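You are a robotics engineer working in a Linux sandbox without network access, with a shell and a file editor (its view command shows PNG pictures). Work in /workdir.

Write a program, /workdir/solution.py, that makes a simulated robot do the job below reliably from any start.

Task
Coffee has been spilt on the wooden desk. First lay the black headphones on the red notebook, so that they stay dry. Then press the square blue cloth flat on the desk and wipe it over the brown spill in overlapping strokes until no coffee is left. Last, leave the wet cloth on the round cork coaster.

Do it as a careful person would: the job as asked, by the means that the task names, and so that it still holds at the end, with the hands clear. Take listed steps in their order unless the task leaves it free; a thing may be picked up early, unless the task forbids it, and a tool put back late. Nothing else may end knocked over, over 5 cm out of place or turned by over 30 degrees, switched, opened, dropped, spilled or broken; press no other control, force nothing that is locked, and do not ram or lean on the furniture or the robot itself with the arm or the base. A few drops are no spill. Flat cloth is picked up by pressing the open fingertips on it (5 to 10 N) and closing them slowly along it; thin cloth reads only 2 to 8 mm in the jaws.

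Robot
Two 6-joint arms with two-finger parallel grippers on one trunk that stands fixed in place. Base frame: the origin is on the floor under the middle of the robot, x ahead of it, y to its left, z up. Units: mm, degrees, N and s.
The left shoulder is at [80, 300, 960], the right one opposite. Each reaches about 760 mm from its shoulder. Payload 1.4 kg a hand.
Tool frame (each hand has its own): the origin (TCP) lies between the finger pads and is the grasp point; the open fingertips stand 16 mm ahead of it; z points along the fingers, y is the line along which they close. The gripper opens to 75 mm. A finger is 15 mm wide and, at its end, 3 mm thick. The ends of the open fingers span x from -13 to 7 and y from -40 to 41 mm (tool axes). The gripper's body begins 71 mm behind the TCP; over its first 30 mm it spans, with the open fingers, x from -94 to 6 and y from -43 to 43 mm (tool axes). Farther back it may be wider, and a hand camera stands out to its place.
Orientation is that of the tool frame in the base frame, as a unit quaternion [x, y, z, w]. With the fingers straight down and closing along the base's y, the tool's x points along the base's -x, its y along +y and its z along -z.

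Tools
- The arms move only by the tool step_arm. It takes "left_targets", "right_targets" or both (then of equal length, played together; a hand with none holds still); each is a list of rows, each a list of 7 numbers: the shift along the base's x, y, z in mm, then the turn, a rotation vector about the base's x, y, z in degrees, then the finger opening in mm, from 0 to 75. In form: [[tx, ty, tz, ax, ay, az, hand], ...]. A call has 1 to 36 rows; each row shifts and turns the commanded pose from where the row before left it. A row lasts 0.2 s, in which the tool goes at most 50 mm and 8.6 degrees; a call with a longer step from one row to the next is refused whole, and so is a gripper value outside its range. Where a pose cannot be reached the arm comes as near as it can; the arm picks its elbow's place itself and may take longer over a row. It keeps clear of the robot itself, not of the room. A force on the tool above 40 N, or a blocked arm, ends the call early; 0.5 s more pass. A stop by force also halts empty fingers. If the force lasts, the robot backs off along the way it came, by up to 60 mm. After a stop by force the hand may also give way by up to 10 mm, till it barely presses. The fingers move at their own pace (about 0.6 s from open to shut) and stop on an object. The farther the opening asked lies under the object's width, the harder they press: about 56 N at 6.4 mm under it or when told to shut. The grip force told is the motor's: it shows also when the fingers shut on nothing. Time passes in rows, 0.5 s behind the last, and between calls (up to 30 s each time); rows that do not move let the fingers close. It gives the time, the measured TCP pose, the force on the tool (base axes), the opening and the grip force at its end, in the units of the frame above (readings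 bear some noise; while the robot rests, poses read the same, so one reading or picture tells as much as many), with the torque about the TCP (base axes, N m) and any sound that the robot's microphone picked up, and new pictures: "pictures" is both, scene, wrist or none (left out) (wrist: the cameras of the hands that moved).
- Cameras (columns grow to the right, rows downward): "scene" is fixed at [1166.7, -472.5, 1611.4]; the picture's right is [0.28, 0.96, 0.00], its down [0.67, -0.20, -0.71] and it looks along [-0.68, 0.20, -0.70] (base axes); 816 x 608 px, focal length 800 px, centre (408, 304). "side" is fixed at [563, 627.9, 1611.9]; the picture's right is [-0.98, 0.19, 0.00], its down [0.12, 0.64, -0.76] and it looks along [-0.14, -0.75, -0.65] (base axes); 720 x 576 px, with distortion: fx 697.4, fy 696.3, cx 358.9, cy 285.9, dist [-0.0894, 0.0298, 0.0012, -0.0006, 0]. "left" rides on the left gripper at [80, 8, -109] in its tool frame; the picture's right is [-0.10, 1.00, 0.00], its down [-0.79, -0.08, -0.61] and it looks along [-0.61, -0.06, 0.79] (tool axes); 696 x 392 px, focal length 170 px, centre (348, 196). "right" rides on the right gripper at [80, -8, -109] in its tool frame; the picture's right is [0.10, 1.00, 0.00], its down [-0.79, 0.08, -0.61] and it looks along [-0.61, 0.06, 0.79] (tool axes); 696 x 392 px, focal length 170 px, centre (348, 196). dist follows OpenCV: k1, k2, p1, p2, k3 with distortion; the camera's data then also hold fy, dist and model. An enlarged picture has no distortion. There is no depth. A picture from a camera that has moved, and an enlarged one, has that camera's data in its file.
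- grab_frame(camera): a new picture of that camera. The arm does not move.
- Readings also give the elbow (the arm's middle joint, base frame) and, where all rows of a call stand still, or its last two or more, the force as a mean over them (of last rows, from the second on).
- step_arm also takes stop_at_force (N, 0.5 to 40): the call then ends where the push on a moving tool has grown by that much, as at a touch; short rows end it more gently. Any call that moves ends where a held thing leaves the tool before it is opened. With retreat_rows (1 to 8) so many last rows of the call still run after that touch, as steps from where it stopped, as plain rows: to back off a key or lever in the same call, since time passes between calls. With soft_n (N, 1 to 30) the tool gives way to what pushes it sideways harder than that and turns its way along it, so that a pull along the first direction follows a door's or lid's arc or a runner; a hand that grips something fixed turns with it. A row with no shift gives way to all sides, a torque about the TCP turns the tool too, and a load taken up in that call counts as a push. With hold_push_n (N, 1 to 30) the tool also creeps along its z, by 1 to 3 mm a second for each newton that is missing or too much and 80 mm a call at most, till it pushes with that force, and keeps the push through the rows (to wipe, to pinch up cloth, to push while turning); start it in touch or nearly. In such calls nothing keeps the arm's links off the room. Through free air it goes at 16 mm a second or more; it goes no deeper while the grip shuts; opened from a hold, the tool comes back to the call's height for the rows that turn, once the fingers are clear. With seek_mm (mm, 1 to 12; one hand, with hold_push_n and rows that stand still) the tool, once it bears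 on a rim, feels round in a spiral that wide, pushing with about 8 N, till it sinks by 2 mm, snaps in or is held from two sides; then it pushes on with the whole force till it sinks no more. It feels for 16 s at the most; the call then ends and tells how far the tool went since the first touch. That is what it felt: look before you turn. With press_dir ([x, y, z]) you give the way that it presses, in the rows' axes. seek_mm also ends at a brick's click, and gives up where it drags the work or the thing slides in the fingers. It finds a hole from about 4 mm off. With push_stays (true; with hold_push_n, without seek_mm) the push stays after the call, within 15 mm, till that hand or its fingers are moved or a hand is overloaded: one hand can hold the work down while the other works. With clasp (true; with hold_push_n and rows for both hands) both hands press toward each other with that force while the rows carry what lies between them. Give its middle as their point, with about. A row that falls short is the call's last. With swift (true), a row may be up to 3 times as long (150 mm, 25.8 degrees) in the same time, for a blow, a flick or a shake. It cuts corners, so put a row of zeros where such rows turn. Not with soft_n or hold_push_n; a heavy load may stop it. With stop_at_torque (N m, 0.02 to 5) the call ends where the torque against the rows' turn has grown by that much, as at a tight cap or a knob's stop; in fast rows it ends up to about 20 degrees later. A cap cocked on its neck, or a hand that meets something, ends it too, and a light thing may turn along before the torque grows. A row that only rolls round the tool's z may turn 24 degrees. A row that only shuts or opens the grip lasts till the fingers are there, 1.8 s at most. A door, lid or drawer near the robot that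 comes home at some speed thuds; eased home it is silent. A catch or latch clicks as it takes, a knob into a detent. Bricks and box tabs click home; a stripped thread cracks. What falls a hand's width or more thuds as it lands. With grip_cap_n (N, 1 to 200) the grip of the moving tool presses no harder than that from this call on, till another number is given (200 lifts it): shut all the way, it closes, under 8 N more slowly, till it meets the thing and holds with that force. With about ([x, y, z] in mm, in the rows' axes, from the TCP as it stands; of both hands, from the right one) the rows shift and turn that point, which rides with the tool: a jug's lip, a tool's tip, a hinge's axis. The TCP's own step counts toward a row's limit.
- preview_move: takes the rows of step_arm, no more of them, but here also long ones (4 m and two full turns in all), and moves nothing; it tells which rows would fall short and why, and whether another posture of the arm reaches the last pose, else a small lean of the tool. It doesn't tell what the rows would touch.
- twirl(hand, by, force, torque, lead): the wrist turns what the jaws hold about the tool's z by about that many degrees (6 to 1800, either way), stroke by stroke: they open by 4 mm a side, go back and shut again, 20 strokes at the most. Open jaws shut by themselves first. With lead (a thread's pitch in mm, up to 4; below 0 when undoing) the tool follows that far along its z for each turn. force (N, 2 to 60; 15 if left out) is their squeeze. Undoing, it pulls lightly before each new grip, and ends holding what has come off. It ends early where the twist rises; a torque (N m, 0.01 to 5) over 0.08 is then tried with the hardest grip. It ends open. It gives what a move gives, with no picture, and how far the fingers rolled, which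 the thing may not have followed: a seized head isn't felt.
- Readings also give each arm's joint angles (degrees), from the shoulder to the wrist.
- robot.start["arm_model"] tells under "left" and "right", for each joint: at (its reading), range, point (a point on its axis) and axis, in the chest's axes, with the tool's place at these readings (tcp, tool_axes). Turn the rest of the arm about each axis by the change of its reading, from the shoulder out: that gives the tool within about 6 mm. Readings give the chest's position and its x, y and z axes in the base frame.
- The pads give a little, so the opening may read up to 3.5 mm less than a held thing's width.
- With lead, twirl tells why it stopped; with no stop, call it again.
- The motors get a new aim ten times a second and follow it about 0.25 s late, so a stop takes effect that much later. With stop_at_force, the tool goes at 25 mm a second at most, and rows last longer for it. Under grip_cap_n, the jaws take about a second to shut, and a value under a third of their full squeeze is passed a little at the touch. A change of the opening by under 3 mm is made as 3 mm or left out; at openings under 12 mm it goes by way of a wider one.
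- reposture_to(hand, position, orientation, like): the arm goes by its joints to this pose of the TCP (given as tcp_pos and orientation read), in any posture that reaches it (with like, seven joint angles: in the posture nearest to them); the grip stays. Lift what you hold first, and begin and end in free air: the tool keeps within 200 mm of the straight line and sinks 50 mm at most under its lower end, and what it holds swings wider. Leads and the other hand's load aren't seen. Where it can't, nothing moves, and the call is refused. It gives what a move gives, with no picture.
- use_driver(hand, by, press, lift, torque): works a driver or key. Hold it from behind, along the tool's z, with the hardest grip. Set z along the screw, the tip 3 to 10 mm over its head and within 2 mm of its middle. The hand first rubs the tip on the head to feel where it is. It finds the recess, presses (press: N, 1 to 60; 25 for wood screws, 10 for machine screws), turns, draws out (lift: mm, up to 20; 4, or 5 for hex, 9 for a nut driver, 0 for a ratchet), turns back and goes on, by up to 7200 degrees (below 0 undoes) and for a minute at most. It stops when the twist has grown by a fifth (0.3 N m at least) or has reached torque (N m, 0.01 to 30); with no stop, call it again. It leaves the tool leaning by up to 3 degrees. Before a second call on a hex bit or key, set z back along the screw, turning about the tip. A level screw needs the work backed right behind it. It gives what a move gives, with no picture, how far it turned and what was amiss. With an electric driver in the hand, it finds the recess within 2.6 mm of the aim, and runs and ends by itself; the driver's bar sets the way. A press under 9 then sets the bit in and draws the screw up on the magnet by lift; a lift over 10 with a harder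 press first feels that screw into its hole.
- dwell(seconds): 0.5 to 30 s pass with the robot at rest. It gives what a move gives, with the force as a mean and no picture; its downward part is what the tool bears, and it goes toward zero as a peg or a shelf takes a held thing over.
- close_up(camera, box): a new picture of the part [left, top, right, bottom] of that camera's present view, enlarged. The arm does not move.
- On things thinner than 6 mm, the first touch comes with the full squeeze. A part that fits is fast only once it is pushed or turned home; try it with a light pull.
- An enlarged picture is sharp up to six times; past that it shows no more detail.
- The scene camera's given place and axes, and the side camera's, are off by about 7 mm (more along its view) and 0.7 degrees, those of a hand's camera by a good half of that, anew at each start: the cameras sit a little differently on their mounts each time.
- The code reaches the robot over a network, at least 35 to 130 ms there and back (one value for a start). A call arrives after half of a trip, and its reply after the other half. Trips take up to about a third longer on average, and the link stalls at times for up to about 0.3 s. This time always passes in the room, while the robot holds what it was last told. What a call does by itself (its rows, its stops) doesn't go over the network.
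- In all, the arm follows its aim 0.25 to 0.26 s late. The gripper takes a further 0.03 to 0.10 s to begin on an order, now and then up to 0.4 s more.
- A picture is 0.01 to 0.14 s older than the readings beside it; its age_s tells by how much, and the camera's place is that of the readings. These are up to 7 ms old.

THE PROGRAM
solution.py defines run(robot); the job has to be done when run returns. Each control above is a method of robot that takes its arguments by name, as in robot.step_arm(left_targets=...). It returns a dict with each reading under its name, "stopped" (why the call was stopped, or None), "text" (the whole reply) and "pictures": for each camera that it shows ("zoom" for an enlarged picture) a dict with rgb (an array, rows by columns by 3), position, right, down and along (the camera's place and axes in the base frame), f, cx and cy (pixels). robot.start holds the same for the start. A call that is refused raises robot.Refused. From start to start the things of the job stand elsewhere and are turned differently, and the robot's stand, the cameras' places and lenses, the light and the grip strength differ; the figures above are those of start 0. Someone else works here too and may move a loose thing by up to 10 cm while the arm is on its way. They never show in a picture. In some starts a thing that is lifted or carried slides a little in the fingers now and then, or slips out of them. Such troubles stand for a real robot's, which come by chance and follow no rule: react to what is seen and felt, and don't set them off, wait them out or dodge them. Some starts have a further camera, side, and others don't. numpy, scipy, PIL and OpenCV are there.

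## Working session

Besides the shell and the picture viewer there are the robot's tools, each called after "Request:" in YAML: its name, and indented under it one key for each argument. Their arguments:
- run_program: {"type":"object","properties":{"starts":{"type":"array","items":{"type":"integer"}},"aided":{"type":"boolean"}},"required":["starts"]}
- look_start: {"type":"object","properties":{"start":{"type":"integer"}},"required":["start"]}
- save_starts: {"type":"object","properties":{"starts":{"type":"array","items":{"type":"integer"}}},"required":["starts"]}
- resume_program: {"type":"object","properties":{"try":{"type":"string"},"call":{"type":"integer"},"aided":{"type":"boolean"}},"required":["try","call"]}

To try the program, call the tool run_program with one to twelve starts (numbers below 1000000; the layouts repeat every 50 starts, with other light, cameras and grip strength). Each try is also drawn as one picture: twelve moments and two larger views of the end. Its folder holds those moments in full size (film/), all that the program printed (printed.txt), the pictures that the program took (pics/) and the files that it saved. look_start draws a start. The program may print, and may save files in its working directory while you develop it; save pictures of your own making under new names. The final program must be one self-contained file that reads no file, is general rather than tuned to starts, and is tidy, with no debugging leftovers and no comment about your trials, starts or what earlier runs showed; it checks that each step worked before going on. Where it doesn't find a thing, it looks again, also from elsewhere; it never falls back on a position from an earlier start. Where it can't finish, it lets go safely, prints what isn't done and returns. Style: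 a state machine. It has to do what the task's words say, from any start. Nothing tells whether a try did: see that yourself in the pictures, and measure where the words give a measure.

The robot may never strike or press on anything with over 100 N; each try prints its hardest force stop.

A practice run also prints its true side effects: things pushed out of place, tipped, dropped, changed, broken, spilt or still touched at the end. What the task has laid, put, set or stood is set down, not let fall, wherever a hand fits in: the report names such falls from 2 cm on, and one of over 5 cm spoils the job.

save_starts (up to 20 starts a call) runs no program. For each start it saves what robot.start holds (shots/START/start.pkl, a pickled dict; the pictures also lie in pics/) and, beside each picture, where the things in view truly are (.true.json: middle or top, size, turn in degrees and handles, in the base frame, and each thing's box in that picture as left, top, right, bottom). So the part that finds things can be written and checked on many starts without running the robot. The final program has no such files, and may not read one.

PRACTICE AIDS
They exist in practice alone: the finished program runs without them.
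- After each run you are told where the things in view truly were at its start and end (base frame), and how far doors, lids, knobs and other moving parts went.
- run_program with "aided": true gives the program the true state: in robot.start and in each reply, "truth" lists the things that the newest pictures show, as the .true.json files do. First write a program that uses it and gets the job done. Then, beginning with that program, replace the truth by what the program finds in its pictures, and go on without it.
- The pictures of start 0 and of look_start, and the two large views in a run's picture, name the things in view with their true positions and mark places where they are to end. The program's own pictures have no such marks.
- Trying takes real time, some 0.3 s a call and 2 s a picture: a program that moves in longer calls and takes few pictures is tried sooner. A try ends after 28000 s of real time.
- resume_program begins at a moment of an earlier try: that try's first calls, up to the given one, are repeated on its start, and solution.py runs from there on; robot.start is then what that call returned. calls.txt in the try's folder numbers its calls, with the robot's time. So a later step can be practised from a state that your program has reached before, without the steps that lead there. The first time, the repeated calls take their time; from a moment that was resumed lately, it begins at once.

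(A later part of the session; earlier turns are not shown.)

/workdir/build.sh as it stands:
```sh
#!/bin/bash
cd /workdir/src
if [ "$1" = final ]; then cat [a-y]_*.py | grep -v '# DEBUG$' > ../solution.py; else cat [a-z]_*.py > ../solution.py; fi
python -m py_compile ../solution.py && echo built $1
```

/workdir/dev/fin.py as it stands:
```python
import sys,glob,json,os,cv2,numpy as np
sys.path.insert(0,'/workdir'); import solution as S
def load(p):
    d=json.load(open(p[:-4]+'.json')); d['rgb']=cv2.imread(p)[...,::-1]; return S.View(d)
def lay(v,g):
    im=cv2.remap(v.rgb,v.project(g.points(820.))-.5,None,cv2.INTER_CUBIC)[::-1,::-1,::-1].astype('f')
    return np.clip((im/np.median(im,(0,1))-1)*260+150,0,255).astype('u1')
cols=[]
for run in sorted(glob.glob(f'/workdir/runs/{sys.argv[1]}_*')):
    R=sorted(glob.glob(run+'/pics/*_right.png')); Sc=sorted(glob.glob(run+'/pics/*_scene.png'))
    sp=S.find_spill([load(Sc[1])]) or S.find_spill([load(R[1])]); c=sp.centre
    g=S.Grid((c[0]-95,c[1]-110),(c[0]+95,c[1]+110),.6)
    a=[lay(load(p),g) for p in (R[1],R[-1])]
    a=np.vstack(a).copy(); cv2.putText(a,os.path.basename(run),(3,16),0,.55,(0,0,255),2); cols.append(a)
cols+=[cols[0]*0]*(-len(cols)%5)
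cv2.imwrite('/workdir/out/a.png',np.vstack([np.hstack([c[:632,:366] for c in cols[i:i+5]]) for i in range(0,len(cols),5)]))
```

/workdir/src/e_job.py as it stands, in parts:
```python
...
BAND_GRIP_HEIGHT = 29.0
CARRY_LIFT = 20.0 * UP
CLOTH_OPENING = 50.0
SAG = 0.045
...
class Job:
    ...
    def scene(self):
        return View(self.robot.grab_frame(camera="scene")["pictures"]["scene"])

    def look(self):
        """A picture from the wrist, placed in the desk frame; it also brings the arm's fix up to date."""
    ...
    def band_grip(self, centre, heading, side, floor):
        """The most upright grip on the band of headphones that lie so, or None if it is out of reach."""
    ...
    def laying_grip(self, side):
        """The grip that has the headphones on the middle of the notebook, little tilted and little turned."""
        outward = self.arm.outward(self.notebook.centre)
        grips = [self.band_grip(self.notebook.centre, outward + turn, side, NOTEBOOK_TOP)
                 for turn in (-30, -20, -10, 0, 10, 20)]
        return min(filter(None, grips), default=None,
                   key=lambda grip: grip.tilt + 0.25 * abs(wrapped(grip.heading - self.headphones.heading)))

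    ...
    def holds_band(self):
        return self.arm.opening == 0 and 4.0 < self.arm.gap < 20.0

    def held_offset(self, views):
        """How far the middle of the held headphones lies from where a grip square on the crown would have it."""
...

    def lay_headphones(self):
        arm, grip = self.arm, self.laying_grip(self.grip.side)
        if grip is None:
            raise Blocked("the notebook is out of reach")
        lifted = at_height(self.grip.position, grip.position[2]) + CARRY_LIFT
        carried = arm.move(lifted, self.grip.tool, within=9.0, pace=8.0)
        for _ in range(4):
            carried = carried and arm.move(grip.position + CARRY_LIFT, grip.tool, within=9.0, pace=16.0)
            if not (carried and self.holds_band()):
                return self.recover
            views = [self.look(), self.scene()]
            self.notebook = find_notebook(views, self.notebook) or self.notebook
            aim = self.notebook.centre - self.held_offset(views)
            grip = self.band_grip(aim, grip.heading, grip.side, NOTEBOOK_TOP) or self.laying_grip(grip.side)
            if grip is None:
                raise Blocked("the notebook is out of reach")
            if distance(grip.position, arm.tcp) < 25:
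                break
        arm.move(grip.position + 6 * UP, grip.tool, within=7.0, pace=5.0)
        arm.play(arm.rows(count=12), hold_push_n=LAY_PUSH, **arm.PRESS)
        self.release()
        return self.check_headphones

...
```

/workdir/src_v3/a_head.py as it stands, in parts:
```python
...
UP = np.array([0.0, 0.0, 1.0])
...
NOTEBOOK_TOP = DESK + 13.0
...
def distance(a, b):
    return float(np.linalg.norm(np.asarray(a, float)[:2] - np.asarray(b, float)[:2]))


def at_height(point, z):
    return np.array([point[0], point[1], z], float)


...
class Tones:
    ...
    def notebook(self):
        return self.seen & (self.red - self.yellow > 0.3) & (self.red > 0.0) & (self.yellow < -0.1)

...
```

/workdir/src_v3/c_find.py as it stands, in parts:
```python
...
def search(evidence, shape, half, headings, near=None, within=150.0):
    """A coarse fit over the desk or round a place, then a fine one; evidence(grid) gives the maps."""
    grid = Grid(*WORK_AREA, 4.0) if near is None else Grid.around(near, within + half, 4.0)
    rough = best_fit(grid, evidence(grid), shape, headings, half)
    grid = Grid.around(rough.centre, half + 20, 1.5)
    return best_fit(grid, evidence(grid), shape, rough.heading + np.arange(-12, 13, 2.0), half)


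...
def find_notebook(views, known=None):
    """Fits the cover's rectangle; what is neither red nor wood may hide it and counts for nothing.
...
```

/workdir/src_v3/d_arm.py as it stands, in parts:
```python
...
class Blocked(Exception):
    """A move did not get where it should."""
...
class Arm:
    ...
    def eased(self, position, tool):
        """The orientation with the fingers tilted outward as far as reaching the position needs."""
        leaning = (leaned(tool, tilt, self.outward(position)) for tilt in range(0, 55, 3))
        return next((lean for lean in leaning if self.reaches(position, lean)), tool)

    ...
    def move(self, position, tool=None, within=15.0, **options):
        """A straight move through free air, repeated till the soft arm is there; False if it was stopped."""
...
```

View /workdir/out/a.png

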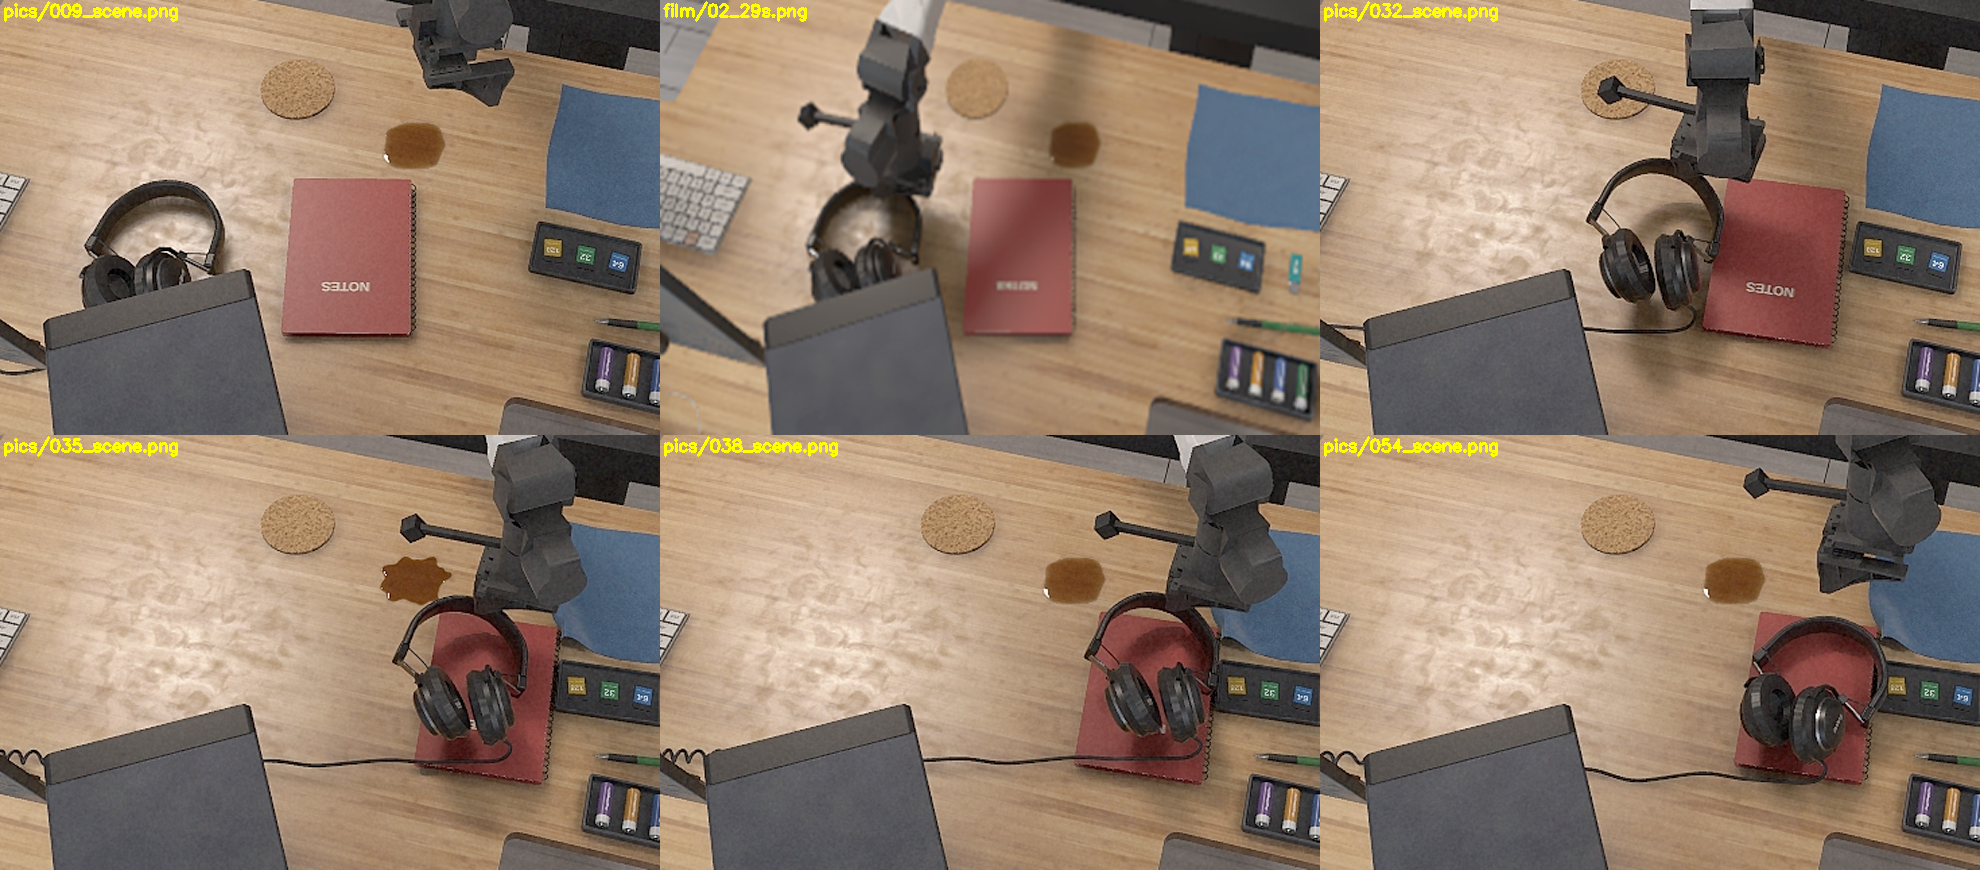

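View /workdir/out/b.png

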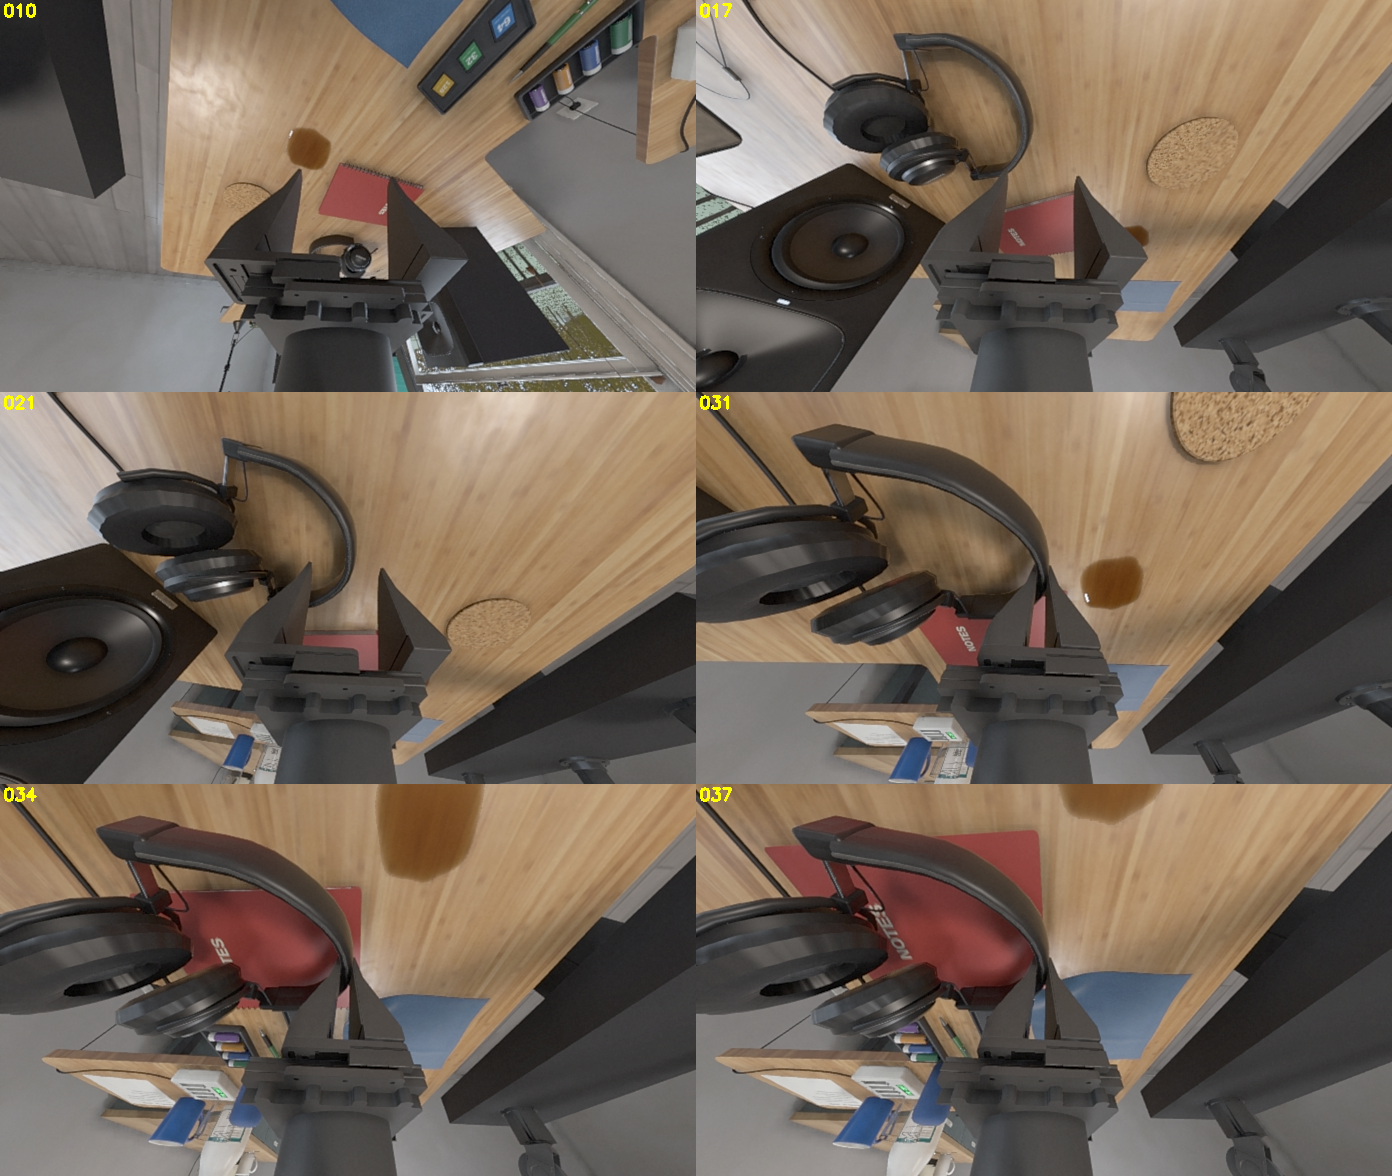

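```bash
cd /workdir; cat > dev/carry.py <<'E'
import re,glob,sys,ast
for f in sorted(sum((glob.glob(f'/workdir/runs/{p}_*/log.txt') for p in sys.argv[1:]),[])):
    L=open(f).read().split('\n'); on=False; out=[]; last=None
    for l in L:
        if l.startswith('STATE'):
            on=l.endswith('lay_headphones')
        if not on: continue
        if 'grab_frame' in l: on=False
        m=re.search(r'd=(\[.*?\]) o=.*-> (\[.*?\]) yaw=(\S+)',l)
        if m: last=(ast.literal_eval(m[1]),ast.literal_eval(m[2]),m[3])
        m=re.search(r'TRUE headphones .* tilt=(\d+) z=\[(\d+)',l)
        if m and last: out.append(f"dy{last[0][1]} z{last[1][2]} low{m[2]} t{m[1]}")
    if out: print(f.split('/')[-2],'yaw',last[2],' | '.join(out))
E
python dev/carry.py 01? 02? | tail -70
```

```text
012_start1 yaw 91 dy2 z864 low836 t12 | dy-1 z874 low844 t15 | dy-1 z880 low849 t15 | dy284 z904 low869 t19 | dy9 z883 low847 t17
012_start10 yaw 88 dy0 z872 low840 t9 | dy-1 z882 low849 t10 | dy-1 z891 low857 t11 | dy230 z909 low804 t11 | dy-1 z880 low876 t2 | dy-1 z884 low879 t3 | dy154 z894 low888 t2 | dy5 z891 low887 t1
012_start14 yaw 99 dy0 z880 low862 t4 | dy-1 z893 low874 t6 | dy273 z894 low877 t9 | dy10 z893 low875 t9
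012_start18 yaw -93 dy1 z862 low826 t16 | dy-1 z876 low841 t19 | dy295 z892 low848 t14 | dy11 z883 low836 t14
012_start20 yaw 103 dy4 z863 low828 t12 | dy0 z867 low831 t14 | dy-1 z879 low841 t15 | dy222 z900 low866 t15 | dy10 z883 low850 t13
012_start3 yaw -93 dy-1 z862 low831 t17 | dy-2 z872 low841 t19 | dy1 z879 low847 t20 | dy271 z899 low863 t17 | dy10 z882 low843 t15
012_start8 yaw 89 dy0 z876 low850 t8 | dy-2 z878 low851 t9 | dy0 z885 low857 t10 | dy264 z911 low888 t3 | dy9 z896 low871 t2
013_start0 yaw 97 dy1 z855 low816 t20 | dy-1 z876 low837 t22 | dy-2 z884 low842 t26 | dy196 z898 low854 t10 | dy9 z890 low846 t9
013_start11 yaw 96 dy0 z867 low836 t3 | dy-1 z879 low857 t1 | dy246 z892 low871 t2 | dy8 z883 low859 t2
013_start2 yaw 93 dy0 z859 low821 t14 | dy-1 z881 low841 t18 | dy232 z899 low866 t19 | dy11 z889 low856 t18
013_start4 yaw 117 dy1 z862 low829 t12 | dy-1 z869 low835 t14 | dy1 z879 low845 t15 | dy236 z907 low877 t4 | dy14 z887 low859 t2
013_start5 yaw -88 dy1 z860 low823 t16 | dy-2 z870 low834 t19 | dy0 z886 low850 t20 | dy274 z900 low853 t7 | dy9 z884 low832 t9
013_start6 yaw 99 dy-2 z864 low840 t2 | dy0 z877 low853 t3 | dy263 z898 low873 t3 | dy9 z884 low860 t2
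013_start7 yaw 103 dy1 z871 low842 t4 | dy0 z875 low846 t5 | dy261 z892 low863 t3 | dy11 z887 low860 t2
013_start9 yaw 93 dy1 z867 low834 t4 | dy0 z880 low858 t1 | dy232 z894 low874 t5 | dy9 z886 low866 t5
016_start12 yaw -98 dy0 z869 low839 t18 | dy-2 z867 low837 t18 | dy-1 z882 low850 t20 | dy291 z901 low865 t13 | dy9 z877 low835 t12
016_start13 yaw -85 dy-3 z864 low836 t11 | dy-1 z877 low849 t13 | dy262 z896 low863 t12 | dy12 z886 low851 t11
016_start15 yaw 90 dy1 z866 low837 t4 | dy0 z876 low845 t6 | dy246 z896 low867 t3 | dy8 z886 low856 t2
016_start17 yaw 88 dy2 z868 low845 t0 | dy0 z875 low852 t1 | dy219 z889 low860 t2 | dy6 z890 low860 t3 | dy2 z885 low853 t3
016_start19 yaw 103 dy2 z879 low850 t4 | dy215 z886 low859 t2
016_start22 yaw -95 dy2 z861 low833 t14 | dy-2 z871 low842 t16 | dy1 z879 low850 t17 | dy265 z903 low863 t7 | dy10 z885 low841 t9
016_start23 yaw 93 dy0 z871 low840 t3 | dy0 z874 low844 t3 | dy-1 z884 low860 t2 | dy204 z887 low860 t5 | dy7 z887 low861 t4
016_start24 yaw 88 dy0 z873 low846 t0 | dy-1 z875 low846 t1 | dy225 z881 low844 t4 | dy7 z883 low846 t3
018_start25 yaw 119 dy1 z867 low837 t11 | dy-1 z881 low849 t13 | dy252 z890 low859 t11 | dy13 z883 low851 t10
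018_start27 yaw -96 dy-1 z867 low830 t9 | dy-1 z871 low831 t20 | dy1 z882 low835 t22 | dy306 z896 low853 t6 | dy12 z884 low836 t6
018_start28 yaw 91 dy0 z874 low848 t1 | dy-1 z875 low849 t1 | dy0 z875 low851 t1 | dy250 z897 low863 t4 | dy8 z884 low844 t6
018_start29 yaw -98 dy1 z866 low832 t13 | dy1 z872 low837 t15 | dy2 z878 low843 t16 | dy258 z900 low854 t5 | dy8 z885 low826 t9
019_start53 yaw -95 dy2 z865 low823 t17 | dy-2 z870 low827 t19 | dy0 z884 low842 t21 | dy271 z898 low852 t15 | dy9 z887 low839 t15
019_start72 yaw 95 dy0 z863 low837 t6 | dy-2 z880 low853 t8 | dy237 z899 low870 t5 | dy11 z886 low860 t3
019_start78 yaw -90 dy-3 z878 low852 t4 | dy234 z876 low844 t2 | dy10 z879 low845 t3
020_start103 yaw 106 dy1 z865 low835 t15 | dy0 z876 low846 t16 | dy-1 z884 low853 t18 | dy235 z896 low867 t16 | dy10 z887 low858 t15
020_start50 yaw 97 dy2 z855 low822 t17 | dy-1 z877 low845 t20 | dy197 z898 low852 t10 | dy9 z891 low843 t11 | dy1 z886 low838 t11
020_start51 yaw 104 dy5 z855 low819 t15 | dy-1 z879 low841 t18 | dy256 z900 low867 t15 | dy11 z887 low856 t13
020_start52 yaw -97 dy0 z863 low829 t16 | dy-2 z879 low844 t19 | dy254 z894 low855 t12 | dy10 z886 low845 t11
020_start54 yaw -94 dy0 z866 low832 t17 | dy0 z873 low838 t19 | dy1 z874 low839 t19 | dy0 z884 low849 t20 | dy283 z901 low860 t8 | dy10 z884 low841 t8
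020_start56 yaw 100 dy-1 z868 low838 t4 | dy-2 z877 low847 t5 | dy265 z894 low860 t6 | dy10 z886 low854 t4
020_start58 yaw 89 dy-2 z869 low840 t9 | dy0 z873 low844 t10 | dy-1 z883 low853 t11 | dy255 z901 low876 t3 | dy10 z887 low864 t1
020_start66 yaw 101 dy1 z872 low850 t1 | dy0 z878 low854 t2 | dy258 z890 low858 t10 | dy9 z883 low848 t10
020_start71 yaw -96 dy0 z862 low830 t20 | dy0 z878 low846 t22 | dy294 z899 low859 t20 | dy11 z889 low846 t20
020_start76 yaw -87 dy-1 z859 low828 t16 | dy-2 z874 low845 t19 | dy0 z882 low853 t20 | dy200 z894 low853 t6 | dy9 z893 low851 t7 | dy1 z881 low833 t7
024_start35 yaw -86 dy0 z860 low827 t25 | dy-1 z870 low837 t27 | dy0 z891 low858 t29 | dy201 z893 low862 t21 | dy9 z894 low861 t20 | dy0 z890 low858 t21
024_start7035 yaw -95 dy-2 z860 low833 t26 | dy-3 z879 low852 t31 | dy223 z899 low864 t23 | dy11 z888 low850 t21
024_start85 yaw 112 dy1 z860 low827 t14 | dy0 z878 low845 t17 | dy171 z898 low862 t11 | dy11 z890 low854 t10
025_start135 yaw -86 dy-2 z863 low833 t24 | dy-1 z870 low839 t25 | dy0 z878 low845 t27 | dy202 z910 low873 t21 | dy10 z886 low849 t19
025_start35 yaw 103 dy0 z872 low836 t23 | dy-1 z875 low838 t25 | dy-1 z878 low841 t26 | dy187 z896 low861 t21 | dy12 z893 low858 t21
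025_start53 yaw -96 dy1 z867 low829 t17 | dy-1 z870 low832 t19 | dy0 z880 low841 t20 | dy272 z900 low856 t15 | dy9 z884 low839 t14
025_start7035 yaw -94 dy1 z858 low811 t27 | dy-1 z879 low832 t31 | dy240 z895 low841 t22 | dy8 z885 low830 t21
025_start82 yaw -87 dy0 z862 low830 t14 | dy0 z877 low844 t17 | dy224 z896 low865 t7 | dy7 z886 low856 t6
025_start85 yaw 112 dy0 z859 low828 t25 | dy-2 z874 low842 t27 | dy-1 z881 low849 t27 | dy172 z906 low872 t22 | dy12 z890 low855 t20
```

```bash
cd /workdir; cat > solution.py <<'E'
import numpy as np
def run(robot):
    s = robot.start
    print(s["right_tcp_pos"], s["right_orientation"], s["right_ft_force"])
    t = robot.grab_frame(camera="scene").get("truth")
    if isinstance(t, dict): t = t.get("things", t)
    for x in t:
        if x["name"] in ("headphones", "notebook"): print(x)
E
```

```text
(no output)
```

Request:
resume_program:
  try: "026_start1524"
  call: 23
  aided: true

```text
start 1524: the program ran to its end; ended at 31 s after 1 calls; force stops 0; side effects: headphones is still touched; picture: runs/027_start1524/film.png
truly, at the start (base frame, mm): headphones middle [671.0, -445.0, 862.0], turned -90.0 degrees; notebook middle [600.0, -215.0, 826.0], turned -76.0 degrees; cleaning cloth middle [373.0, 98.0, 821.0], its own corners [[263.0, 198.0, 821.0], [276.0, -9.0, 821.0], [475.0, 1.0, 821.0], [462.0, 208.0, 822.0]], 100% lying open; coaster middle [373.0, -355.0, 823.0], turned 172.0 degrees; usb stick middle [536.0, 215.0, 824.0], turned -78.0 degrees; usb stick middle [531.0, 170.0, 824.0], turned -90.0 degrees; memory card middle [535.0, 100.0, 825.0], turned -96.0 degrees; spare windscreen middle [655.0, 260.0, 868.0], turned -90.0 degrees; memory card middle [535.0, 60.0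, 825.0], turned -89.0 degrees; pen middle [605.0, 150.0, 825.0], turned -83.0 degrees; card tray middle [535.0, 60.0, 825.0], turned -90.0 degrees; memory card middle [535.0, 20.0, 825.0], turned -82.0 degrees; rechargeable cell middle [675.0, 192.0, 831.0], turned -90.0 degrees; microphone middle [468.0, -786.0, 1200.0], turned to 0.0 degrees (shut 0.0, open 25.0); foam windscreen middle [432.0, -785.0, 1249.0], turned -162.0 degrees; rechargeable cell middle [675.0, 162.0, 831.0], turned -90.0 degrees
truly, at the end (base frame, mm): headphones middle [667.0, -433.0, 907.0], turned -83.0 degrees; notebook middle [600.0, -215.0, 826.0], turned -76.0 degrees; cleaning cloth middle [373.0, 98.0, 821.0], its own corners [[263.0, 198.0, 821.0], [276.0, -9.0, 821.0], [475.0, 1.0, 821.0], [462.0, 208.0, 822.0]], 100% lying open; coaster middle [373.0, -355.0, 823.0], turned 172.0 degrees; ctrl key middle [604.0, -655.0, 826.0], slid to -0.0 (shut 0.0, open 2.0); shift key middle [623.0, -665.0, 827.0], slid to -0.0 (shut 0.0, open 2.0); caps key middle [641.0, -660.0, 828.0], slid to -0.0 (shut 0.0, open 2.0); tab key middle [660.0, -658.0, 828.0], slid to -0.0 (shut 0.0, open 2.0); tick key middle [678.0, -653.0, 829.0], slid to -0.0 (shut 0.0, open 2.0); fn key middle [604.0, -676.0, 826.0], slid to -0.0 (shut 0.0, open 2.0); esc key middle [697.0, -658.0, 830.0], slid to -0.0 (shut 0.0, open 2.0); one key middle [678.0, -672.0, 829.0], slid to -0.0 (shut 0.0, open 2.0); letter a key middle [641.0, -686.0, 828.0], slid to -0.0 (shut 0.0, open 2.0); letter q key middle [660.0, -681.0, 828.0], slid to -0.0 (shut 0.0, open 2.0); alt key middle [604.0, -698.0, 826.0], slid to -0.0 (shut 0.0, open 2.0); letter z key middle [622.0, -695.0, 827.0], slid to -0.0 (shut 0.0, open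 2.0)
truly, parts that move: microphone turns from 0 (shut) to 25 (open) degrees: 0 at the start, 0 to 0 on the way, 0 at the end; ctrl key slides from 0 (shut) to 2 (open) mm: -0 at the start, -0 to -0 on the way, -0 at the end; fn key slides from 0 (shut) to 2 (open) mm: -0 at the start, -0 to -0 on the way, -0 at the end; shift key slides from 0 (shut) to 2 (open) mm: -0 at the start, -0 to -0 on the way, -0 at the end; alt key slides from 0 (shut) to 2 (open) mm: -0 at the start, -0 to -0 on the way, -0 at the end; caps key slides from 0 (shut) to 2 (open) mm: -0 at the start, -0 to -0 on the way, -0 at the end; letter z key slides from 0 (shut) to 2 (open) mm: -0 at the start, -0 to -0 on the way, -0 at the end; tab key slides from 0 (shut) to 2 (open) mm: -0 at the start, -0 to -0 on the way, -0 at the end
[575.4, -451.8, 880.0] [0.708, -0.702, 0.059, -0.046] [-0.1, 0.8, -1.3]
{'name': 'headphones', 'centre': [667.0, -433.0, 907.0], 'size': [160.0, 204.0, 83.0], 'yaw': -83.0, 'tilt': 4, 'foot_top_z': [856.0, 958.0]}
{'name': 'notebook', 'centre': [600.0, -215.0, 826.0], 'size': [155.0, 210.0, 13.0], 'yaw': -76.0, 'tilt': 0, 'foot_top_z': [820.0, 833.0]}
```

Request:
resume_program:
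  try: "026_start1524"
  call: 25
  aided: true

```text
start 1524: the program ran to its end; ended at 36 s after 1 calls; force stops 0; side effects: notebook was pushed out of place; headphones is still touched; picture: runs/028_start1524/film.png
truly, at the start (base frame, mm): headphones middle [671.0, -445.0, 862.0], turned -90.0 degrees; notebook middle [600.0, -215.0, 826.0], turned -76.0 degrees; cleaning cloth middle [373.0, 98.0, 821.0], its own corners [[263.0, 198.0, 821.0], [276.0, -9.0, 821.0], [475.0, 1.0, 821.0], [462.0, 208.0, 822.0]], 100% lying open; coaster middle [373.0, -355.0, 823.0], turned 172.0 degrees; usb stick middle [536.0, 215.0, 824.0], turned -78.0 degrees; usb stick middle [531.0, 170.0, 824.0], turned -90.0 degrees; memory card middle [535.0, 100.0, 825.0], turned -96.0 degrees; spare windscreen middle [655.0, 260.0, 868.0], turned -90.0 degrees; memory card middle [535.0, 60.0, 825.0], turned -89.0 degrees; pen middle [605.0, 150.0, 825.0], turned -83.0 degrees; card tray middle [535.0, 60.0, 825.0], turned -90.0 degrees; memory card middle [535.0, 20.0, 825.0], turned -82.0 degrees; rechargeable cell middle [675.0, 192.0, 831.0], turned -90.0 degrees; microphone middle [468.0, -786.0, 1200.0], turned to 0.0 degrees (shut 0.0, open 25.0); foam windscreen middle [432.0, -785.0, 1249.0], turned -162.0 degrees; rechargeable cell middle [675.0, 162.0, 831.0], turned -90.0 degrees
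truly, at the end (base frame, mm): headphones middle [605.0, -229.0, 891.0], turned -91.0 degrees; notebook middle [574.0, -88.0, 826.0], turned -84.0 degrees; cleaning cloth middle [373.0, 98.0, 821.0], its own corners [[263.0, 198.0, 821.0], [276.0, -9.0, 821.0], [475.0, 1.0, 821.0], [462.0, 208.0, 822.0]], 100% lying open; coaster middle [373.0, -355.0, 823.0], turned 172.0 degrees; memory card middle [535.0, 20.0, 825.0], turned -82.0 degrees; memory card middle [535.0, 60.0, 825.0], turned -89.0 degrees; card tray middle [535.0, 60.0, 825.0], turned -90.0 degrees; memory card middle [535.0, 100.0, 825.0], turned -96.0 degrees; rechargeable cell middle [675.0, 102.0, 831.0], turned -90.0 degrees; pen middle [605.0, 150.0, 825.0], turned -83.0 degrees; rechargeable cell middle [675.0, 132.0, 831.0], turned -90.0 degrees; usb stick middle [531.0, 170.0, 824.0], turned -90.0 degrees; cell tray middle [675.0, 145.0, 827.0], turned -90.0 degrees; rechargeable cell middle [675.0, 162.0, 831.0], turned -90.0 degrees; left speaker middle [953.0, -260.0, 970.0], turned -60.0 degrees; ctrl key middle [604.0, -655.0, 826.0], slid to -0.0 (shut 0.0, open 2.0)
truly, parts that move: microphone turns from 0 (shut) to 25 (open) degrees: 0 at the start, 0 to 0 on the way, 0 at the end; ctrl key slides from 0 (shut) to 2 (open) mm: -0 at the start, -0 to -0 on the way, -0 at the end; shift key slides from 0 (shut) to 2 (open) mm: -0 at the start, -0 to -0 on the way, -0 at the end; caps key slides from 0 (shut) to 2 (open) mm: -0 at the start, -0 to -0 on the way, -0 at the end; tab key slides from 0 (shut) to 2 (open) mm: -0 at the start, -0 to -0 on the way, -0 at the end; tick key slides from 0 (shut) to 2 (open) mm: -0 at the start, -0 to -0 on the way, -0 at the end; fn key slides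 from 0 (shut) to 2 (open) mm: -0 at the start, -0 to -0 on the way, -0 at the end; esc key slides from 0 (shut) to 2 (open) mm: -0 at the start, -0 to -0 on the way, -0 at the end
[508.8, -220.1, 881.4] [-0.678, 0.734, -0.016, 0.025] [7.7, 0.4, -0.8]
{'name': 'headphones', 'centre': [605.0, -229.0, 891.0], 'size': [160.0, 204.0, 83.0], 'yaw': -91.0, 'tilt': 17, 'foot_top_z': [826.0, 955.0]}
{'name': 'notebook', 'centre': [574.0, -88.0, 826.0], 'size': [155.0, 210.0, 13.0], 'yaw': -84.0, 'tilt': 0, 'foot_top_z': [820.0, 833.0]}
```

```bash
cd /workdir; python - <<'E'
p='src/e_job.py'; s=open(p).read()
s=s.replace("CARRY_LIFT = 20.0 * UP\n","CARRY_LIFT = 50.0\n")
a=s.index("    def lay_headphones(self):"); b=s.index("        arm.move(grip.position + 6 * UP")
new='''    def carry_headphones(self, place, tool, height, pace):
        position = at_height(place, height)
        return self.arm.move(position, self.arm.eased(position, tool), within=9.0, pace=pace) and self.holds_band()

    def lay_headphones(self):
        """Carries them high enough to clear the notebook's edge even if they tip in the fingers, then lays them."""
        arm, grip = self.arm, self.laying_grip(self.grip.side)
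        if grip is None:
            raise Blocked("the notebook is out of reach")
        height = grip.position[2] + CARRY_LIFT
        carried = self.carry_headphones(self.grip.position, self.grip.tool, height, 8.0)
        for _ in range(4):
            if not (carried and self.carry_headphones(grip.position, grip.tool, height, 16.0)):
                return self.recover
            views, expected = [self.look(), self.scene()], self.notebook
            self.notebook = find_notebook(views, expected) or expected
            if distance(self.notebook.centre, expected.centre) > 25:
                print("The notebook has moved; following it from higher up.")
                height += 20
                carried = self.carry_headphones(arm.tcp, arm.tool, height, 8.0)
            aim = self.notebook.centre - self.held_offset(views)
            grip = self.band_grip(aim, grip.heading, grip.side, NOTEBOOK_TOP) or self.laying_grip(grip.side)
            if grip is None:
                raise Blocked("the notebook is out of reach")
            if distance(grip.position, arm.tcp) < 25:
                break
'''
s=s[:a]+new+s[b:]; open(p,'w').write(s)
E
grep -n "def held_offset" -A12 src/e_job.py; grep -n "grip.position + 6" -B3 -A6 src/e_job.py
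```

```text
230:    def held_offset(self, views):
231-        """How far the middle of the held headphones lies from where a grip square on the crown would have it."""
232-        arm, yaw = self.arm, yaw_of(self.arm.tool)
233-        heading = yaw - self.grip.side
234-        expected = arm.tcp[:2] - turned(CROWN, heading)
235-        level = np.r_[rotation_vector(fingers_down(yaw) @ arm.tool.T), 0, 0, DESK + BAND_GRIP_HEIGHT - arm.tcp[2]]
236-        found = find_headphones([view.corrected(level, arm.tcp) for view in views], DESK, expected)
237-        if found and abs(wrapped(found.heading - heading)) < 35 and distance(found.centre, expected) < 45:
238-            return found.centre - expected
239-        return np.zeros(2)
240-
241-    def carry_headphones(self, place, tool, height, pace):
242-        position = at_height(place, height)
264-                raise Blocked("the notebook is out of reach")
265-            if distance(grip.position, arm.tcp) < 25:
266-                break
267:        arm.move(grip.position + 6 * UP, grip.tool, within=7.0, pace=5.0)
268-        arm.play(arm.rows(count=12), hold_push_n=LAY_PUSH, **arm.PRESS)
269-        self.release()
270-        return self.check_headphones
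271-
272-    def headphones_lie_well(self):
273-        """Their middle is near the notebook's and both cups stand on the cover; once wiping began, roughly so."""
```

```bash
cd /workdir; python - <<'E'
p='src/e_job.py'; s=open(p).read()
old='''            if distance(self.notebook.centre, expected.centre) > 25:
                print("The notebook has moved; following it from higher up.")
                height += 20
                carried = self.carry_headphones(arm.tcp, arm.tool, height, 8.0)
            aim = self.notebook.centre - self.held_offset(views)
            grip = self.band_grip(aim, grip.heading, grip.side, NOTEBOOK_TOP) or self.laying_grip(grip.side)
            if grip is None:
                raise Blocked("the notebook is out of reach")
            if distance(grip.position, arm.tcp) < 25:
                break
'''
new='''            aim = self.notebook.centre - self.held_offset(views)
            grip = self.band_grip(aim, grip.heading, grip.side, NOTEBOOK_TOP) or self.laying_grip(grip.side)
            if grip is None:
                raise Blocked("the notebook is out of reach")
            if distance(grip.position, arm.tcp) < 25:
                break
            if distance(self.notebook.centre, expected.centre) > 25:
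                print("The notebook has moved; following it from higher up.")
                height += 20
                carried = self.carry_headphones(arm.tcp, arm.tool, height, 8.0)
'''
assert old in s; open(p,'w').write(s.replace(old,new))
E
./build.sh; python dev/fin.py 026
```

```text
built
```

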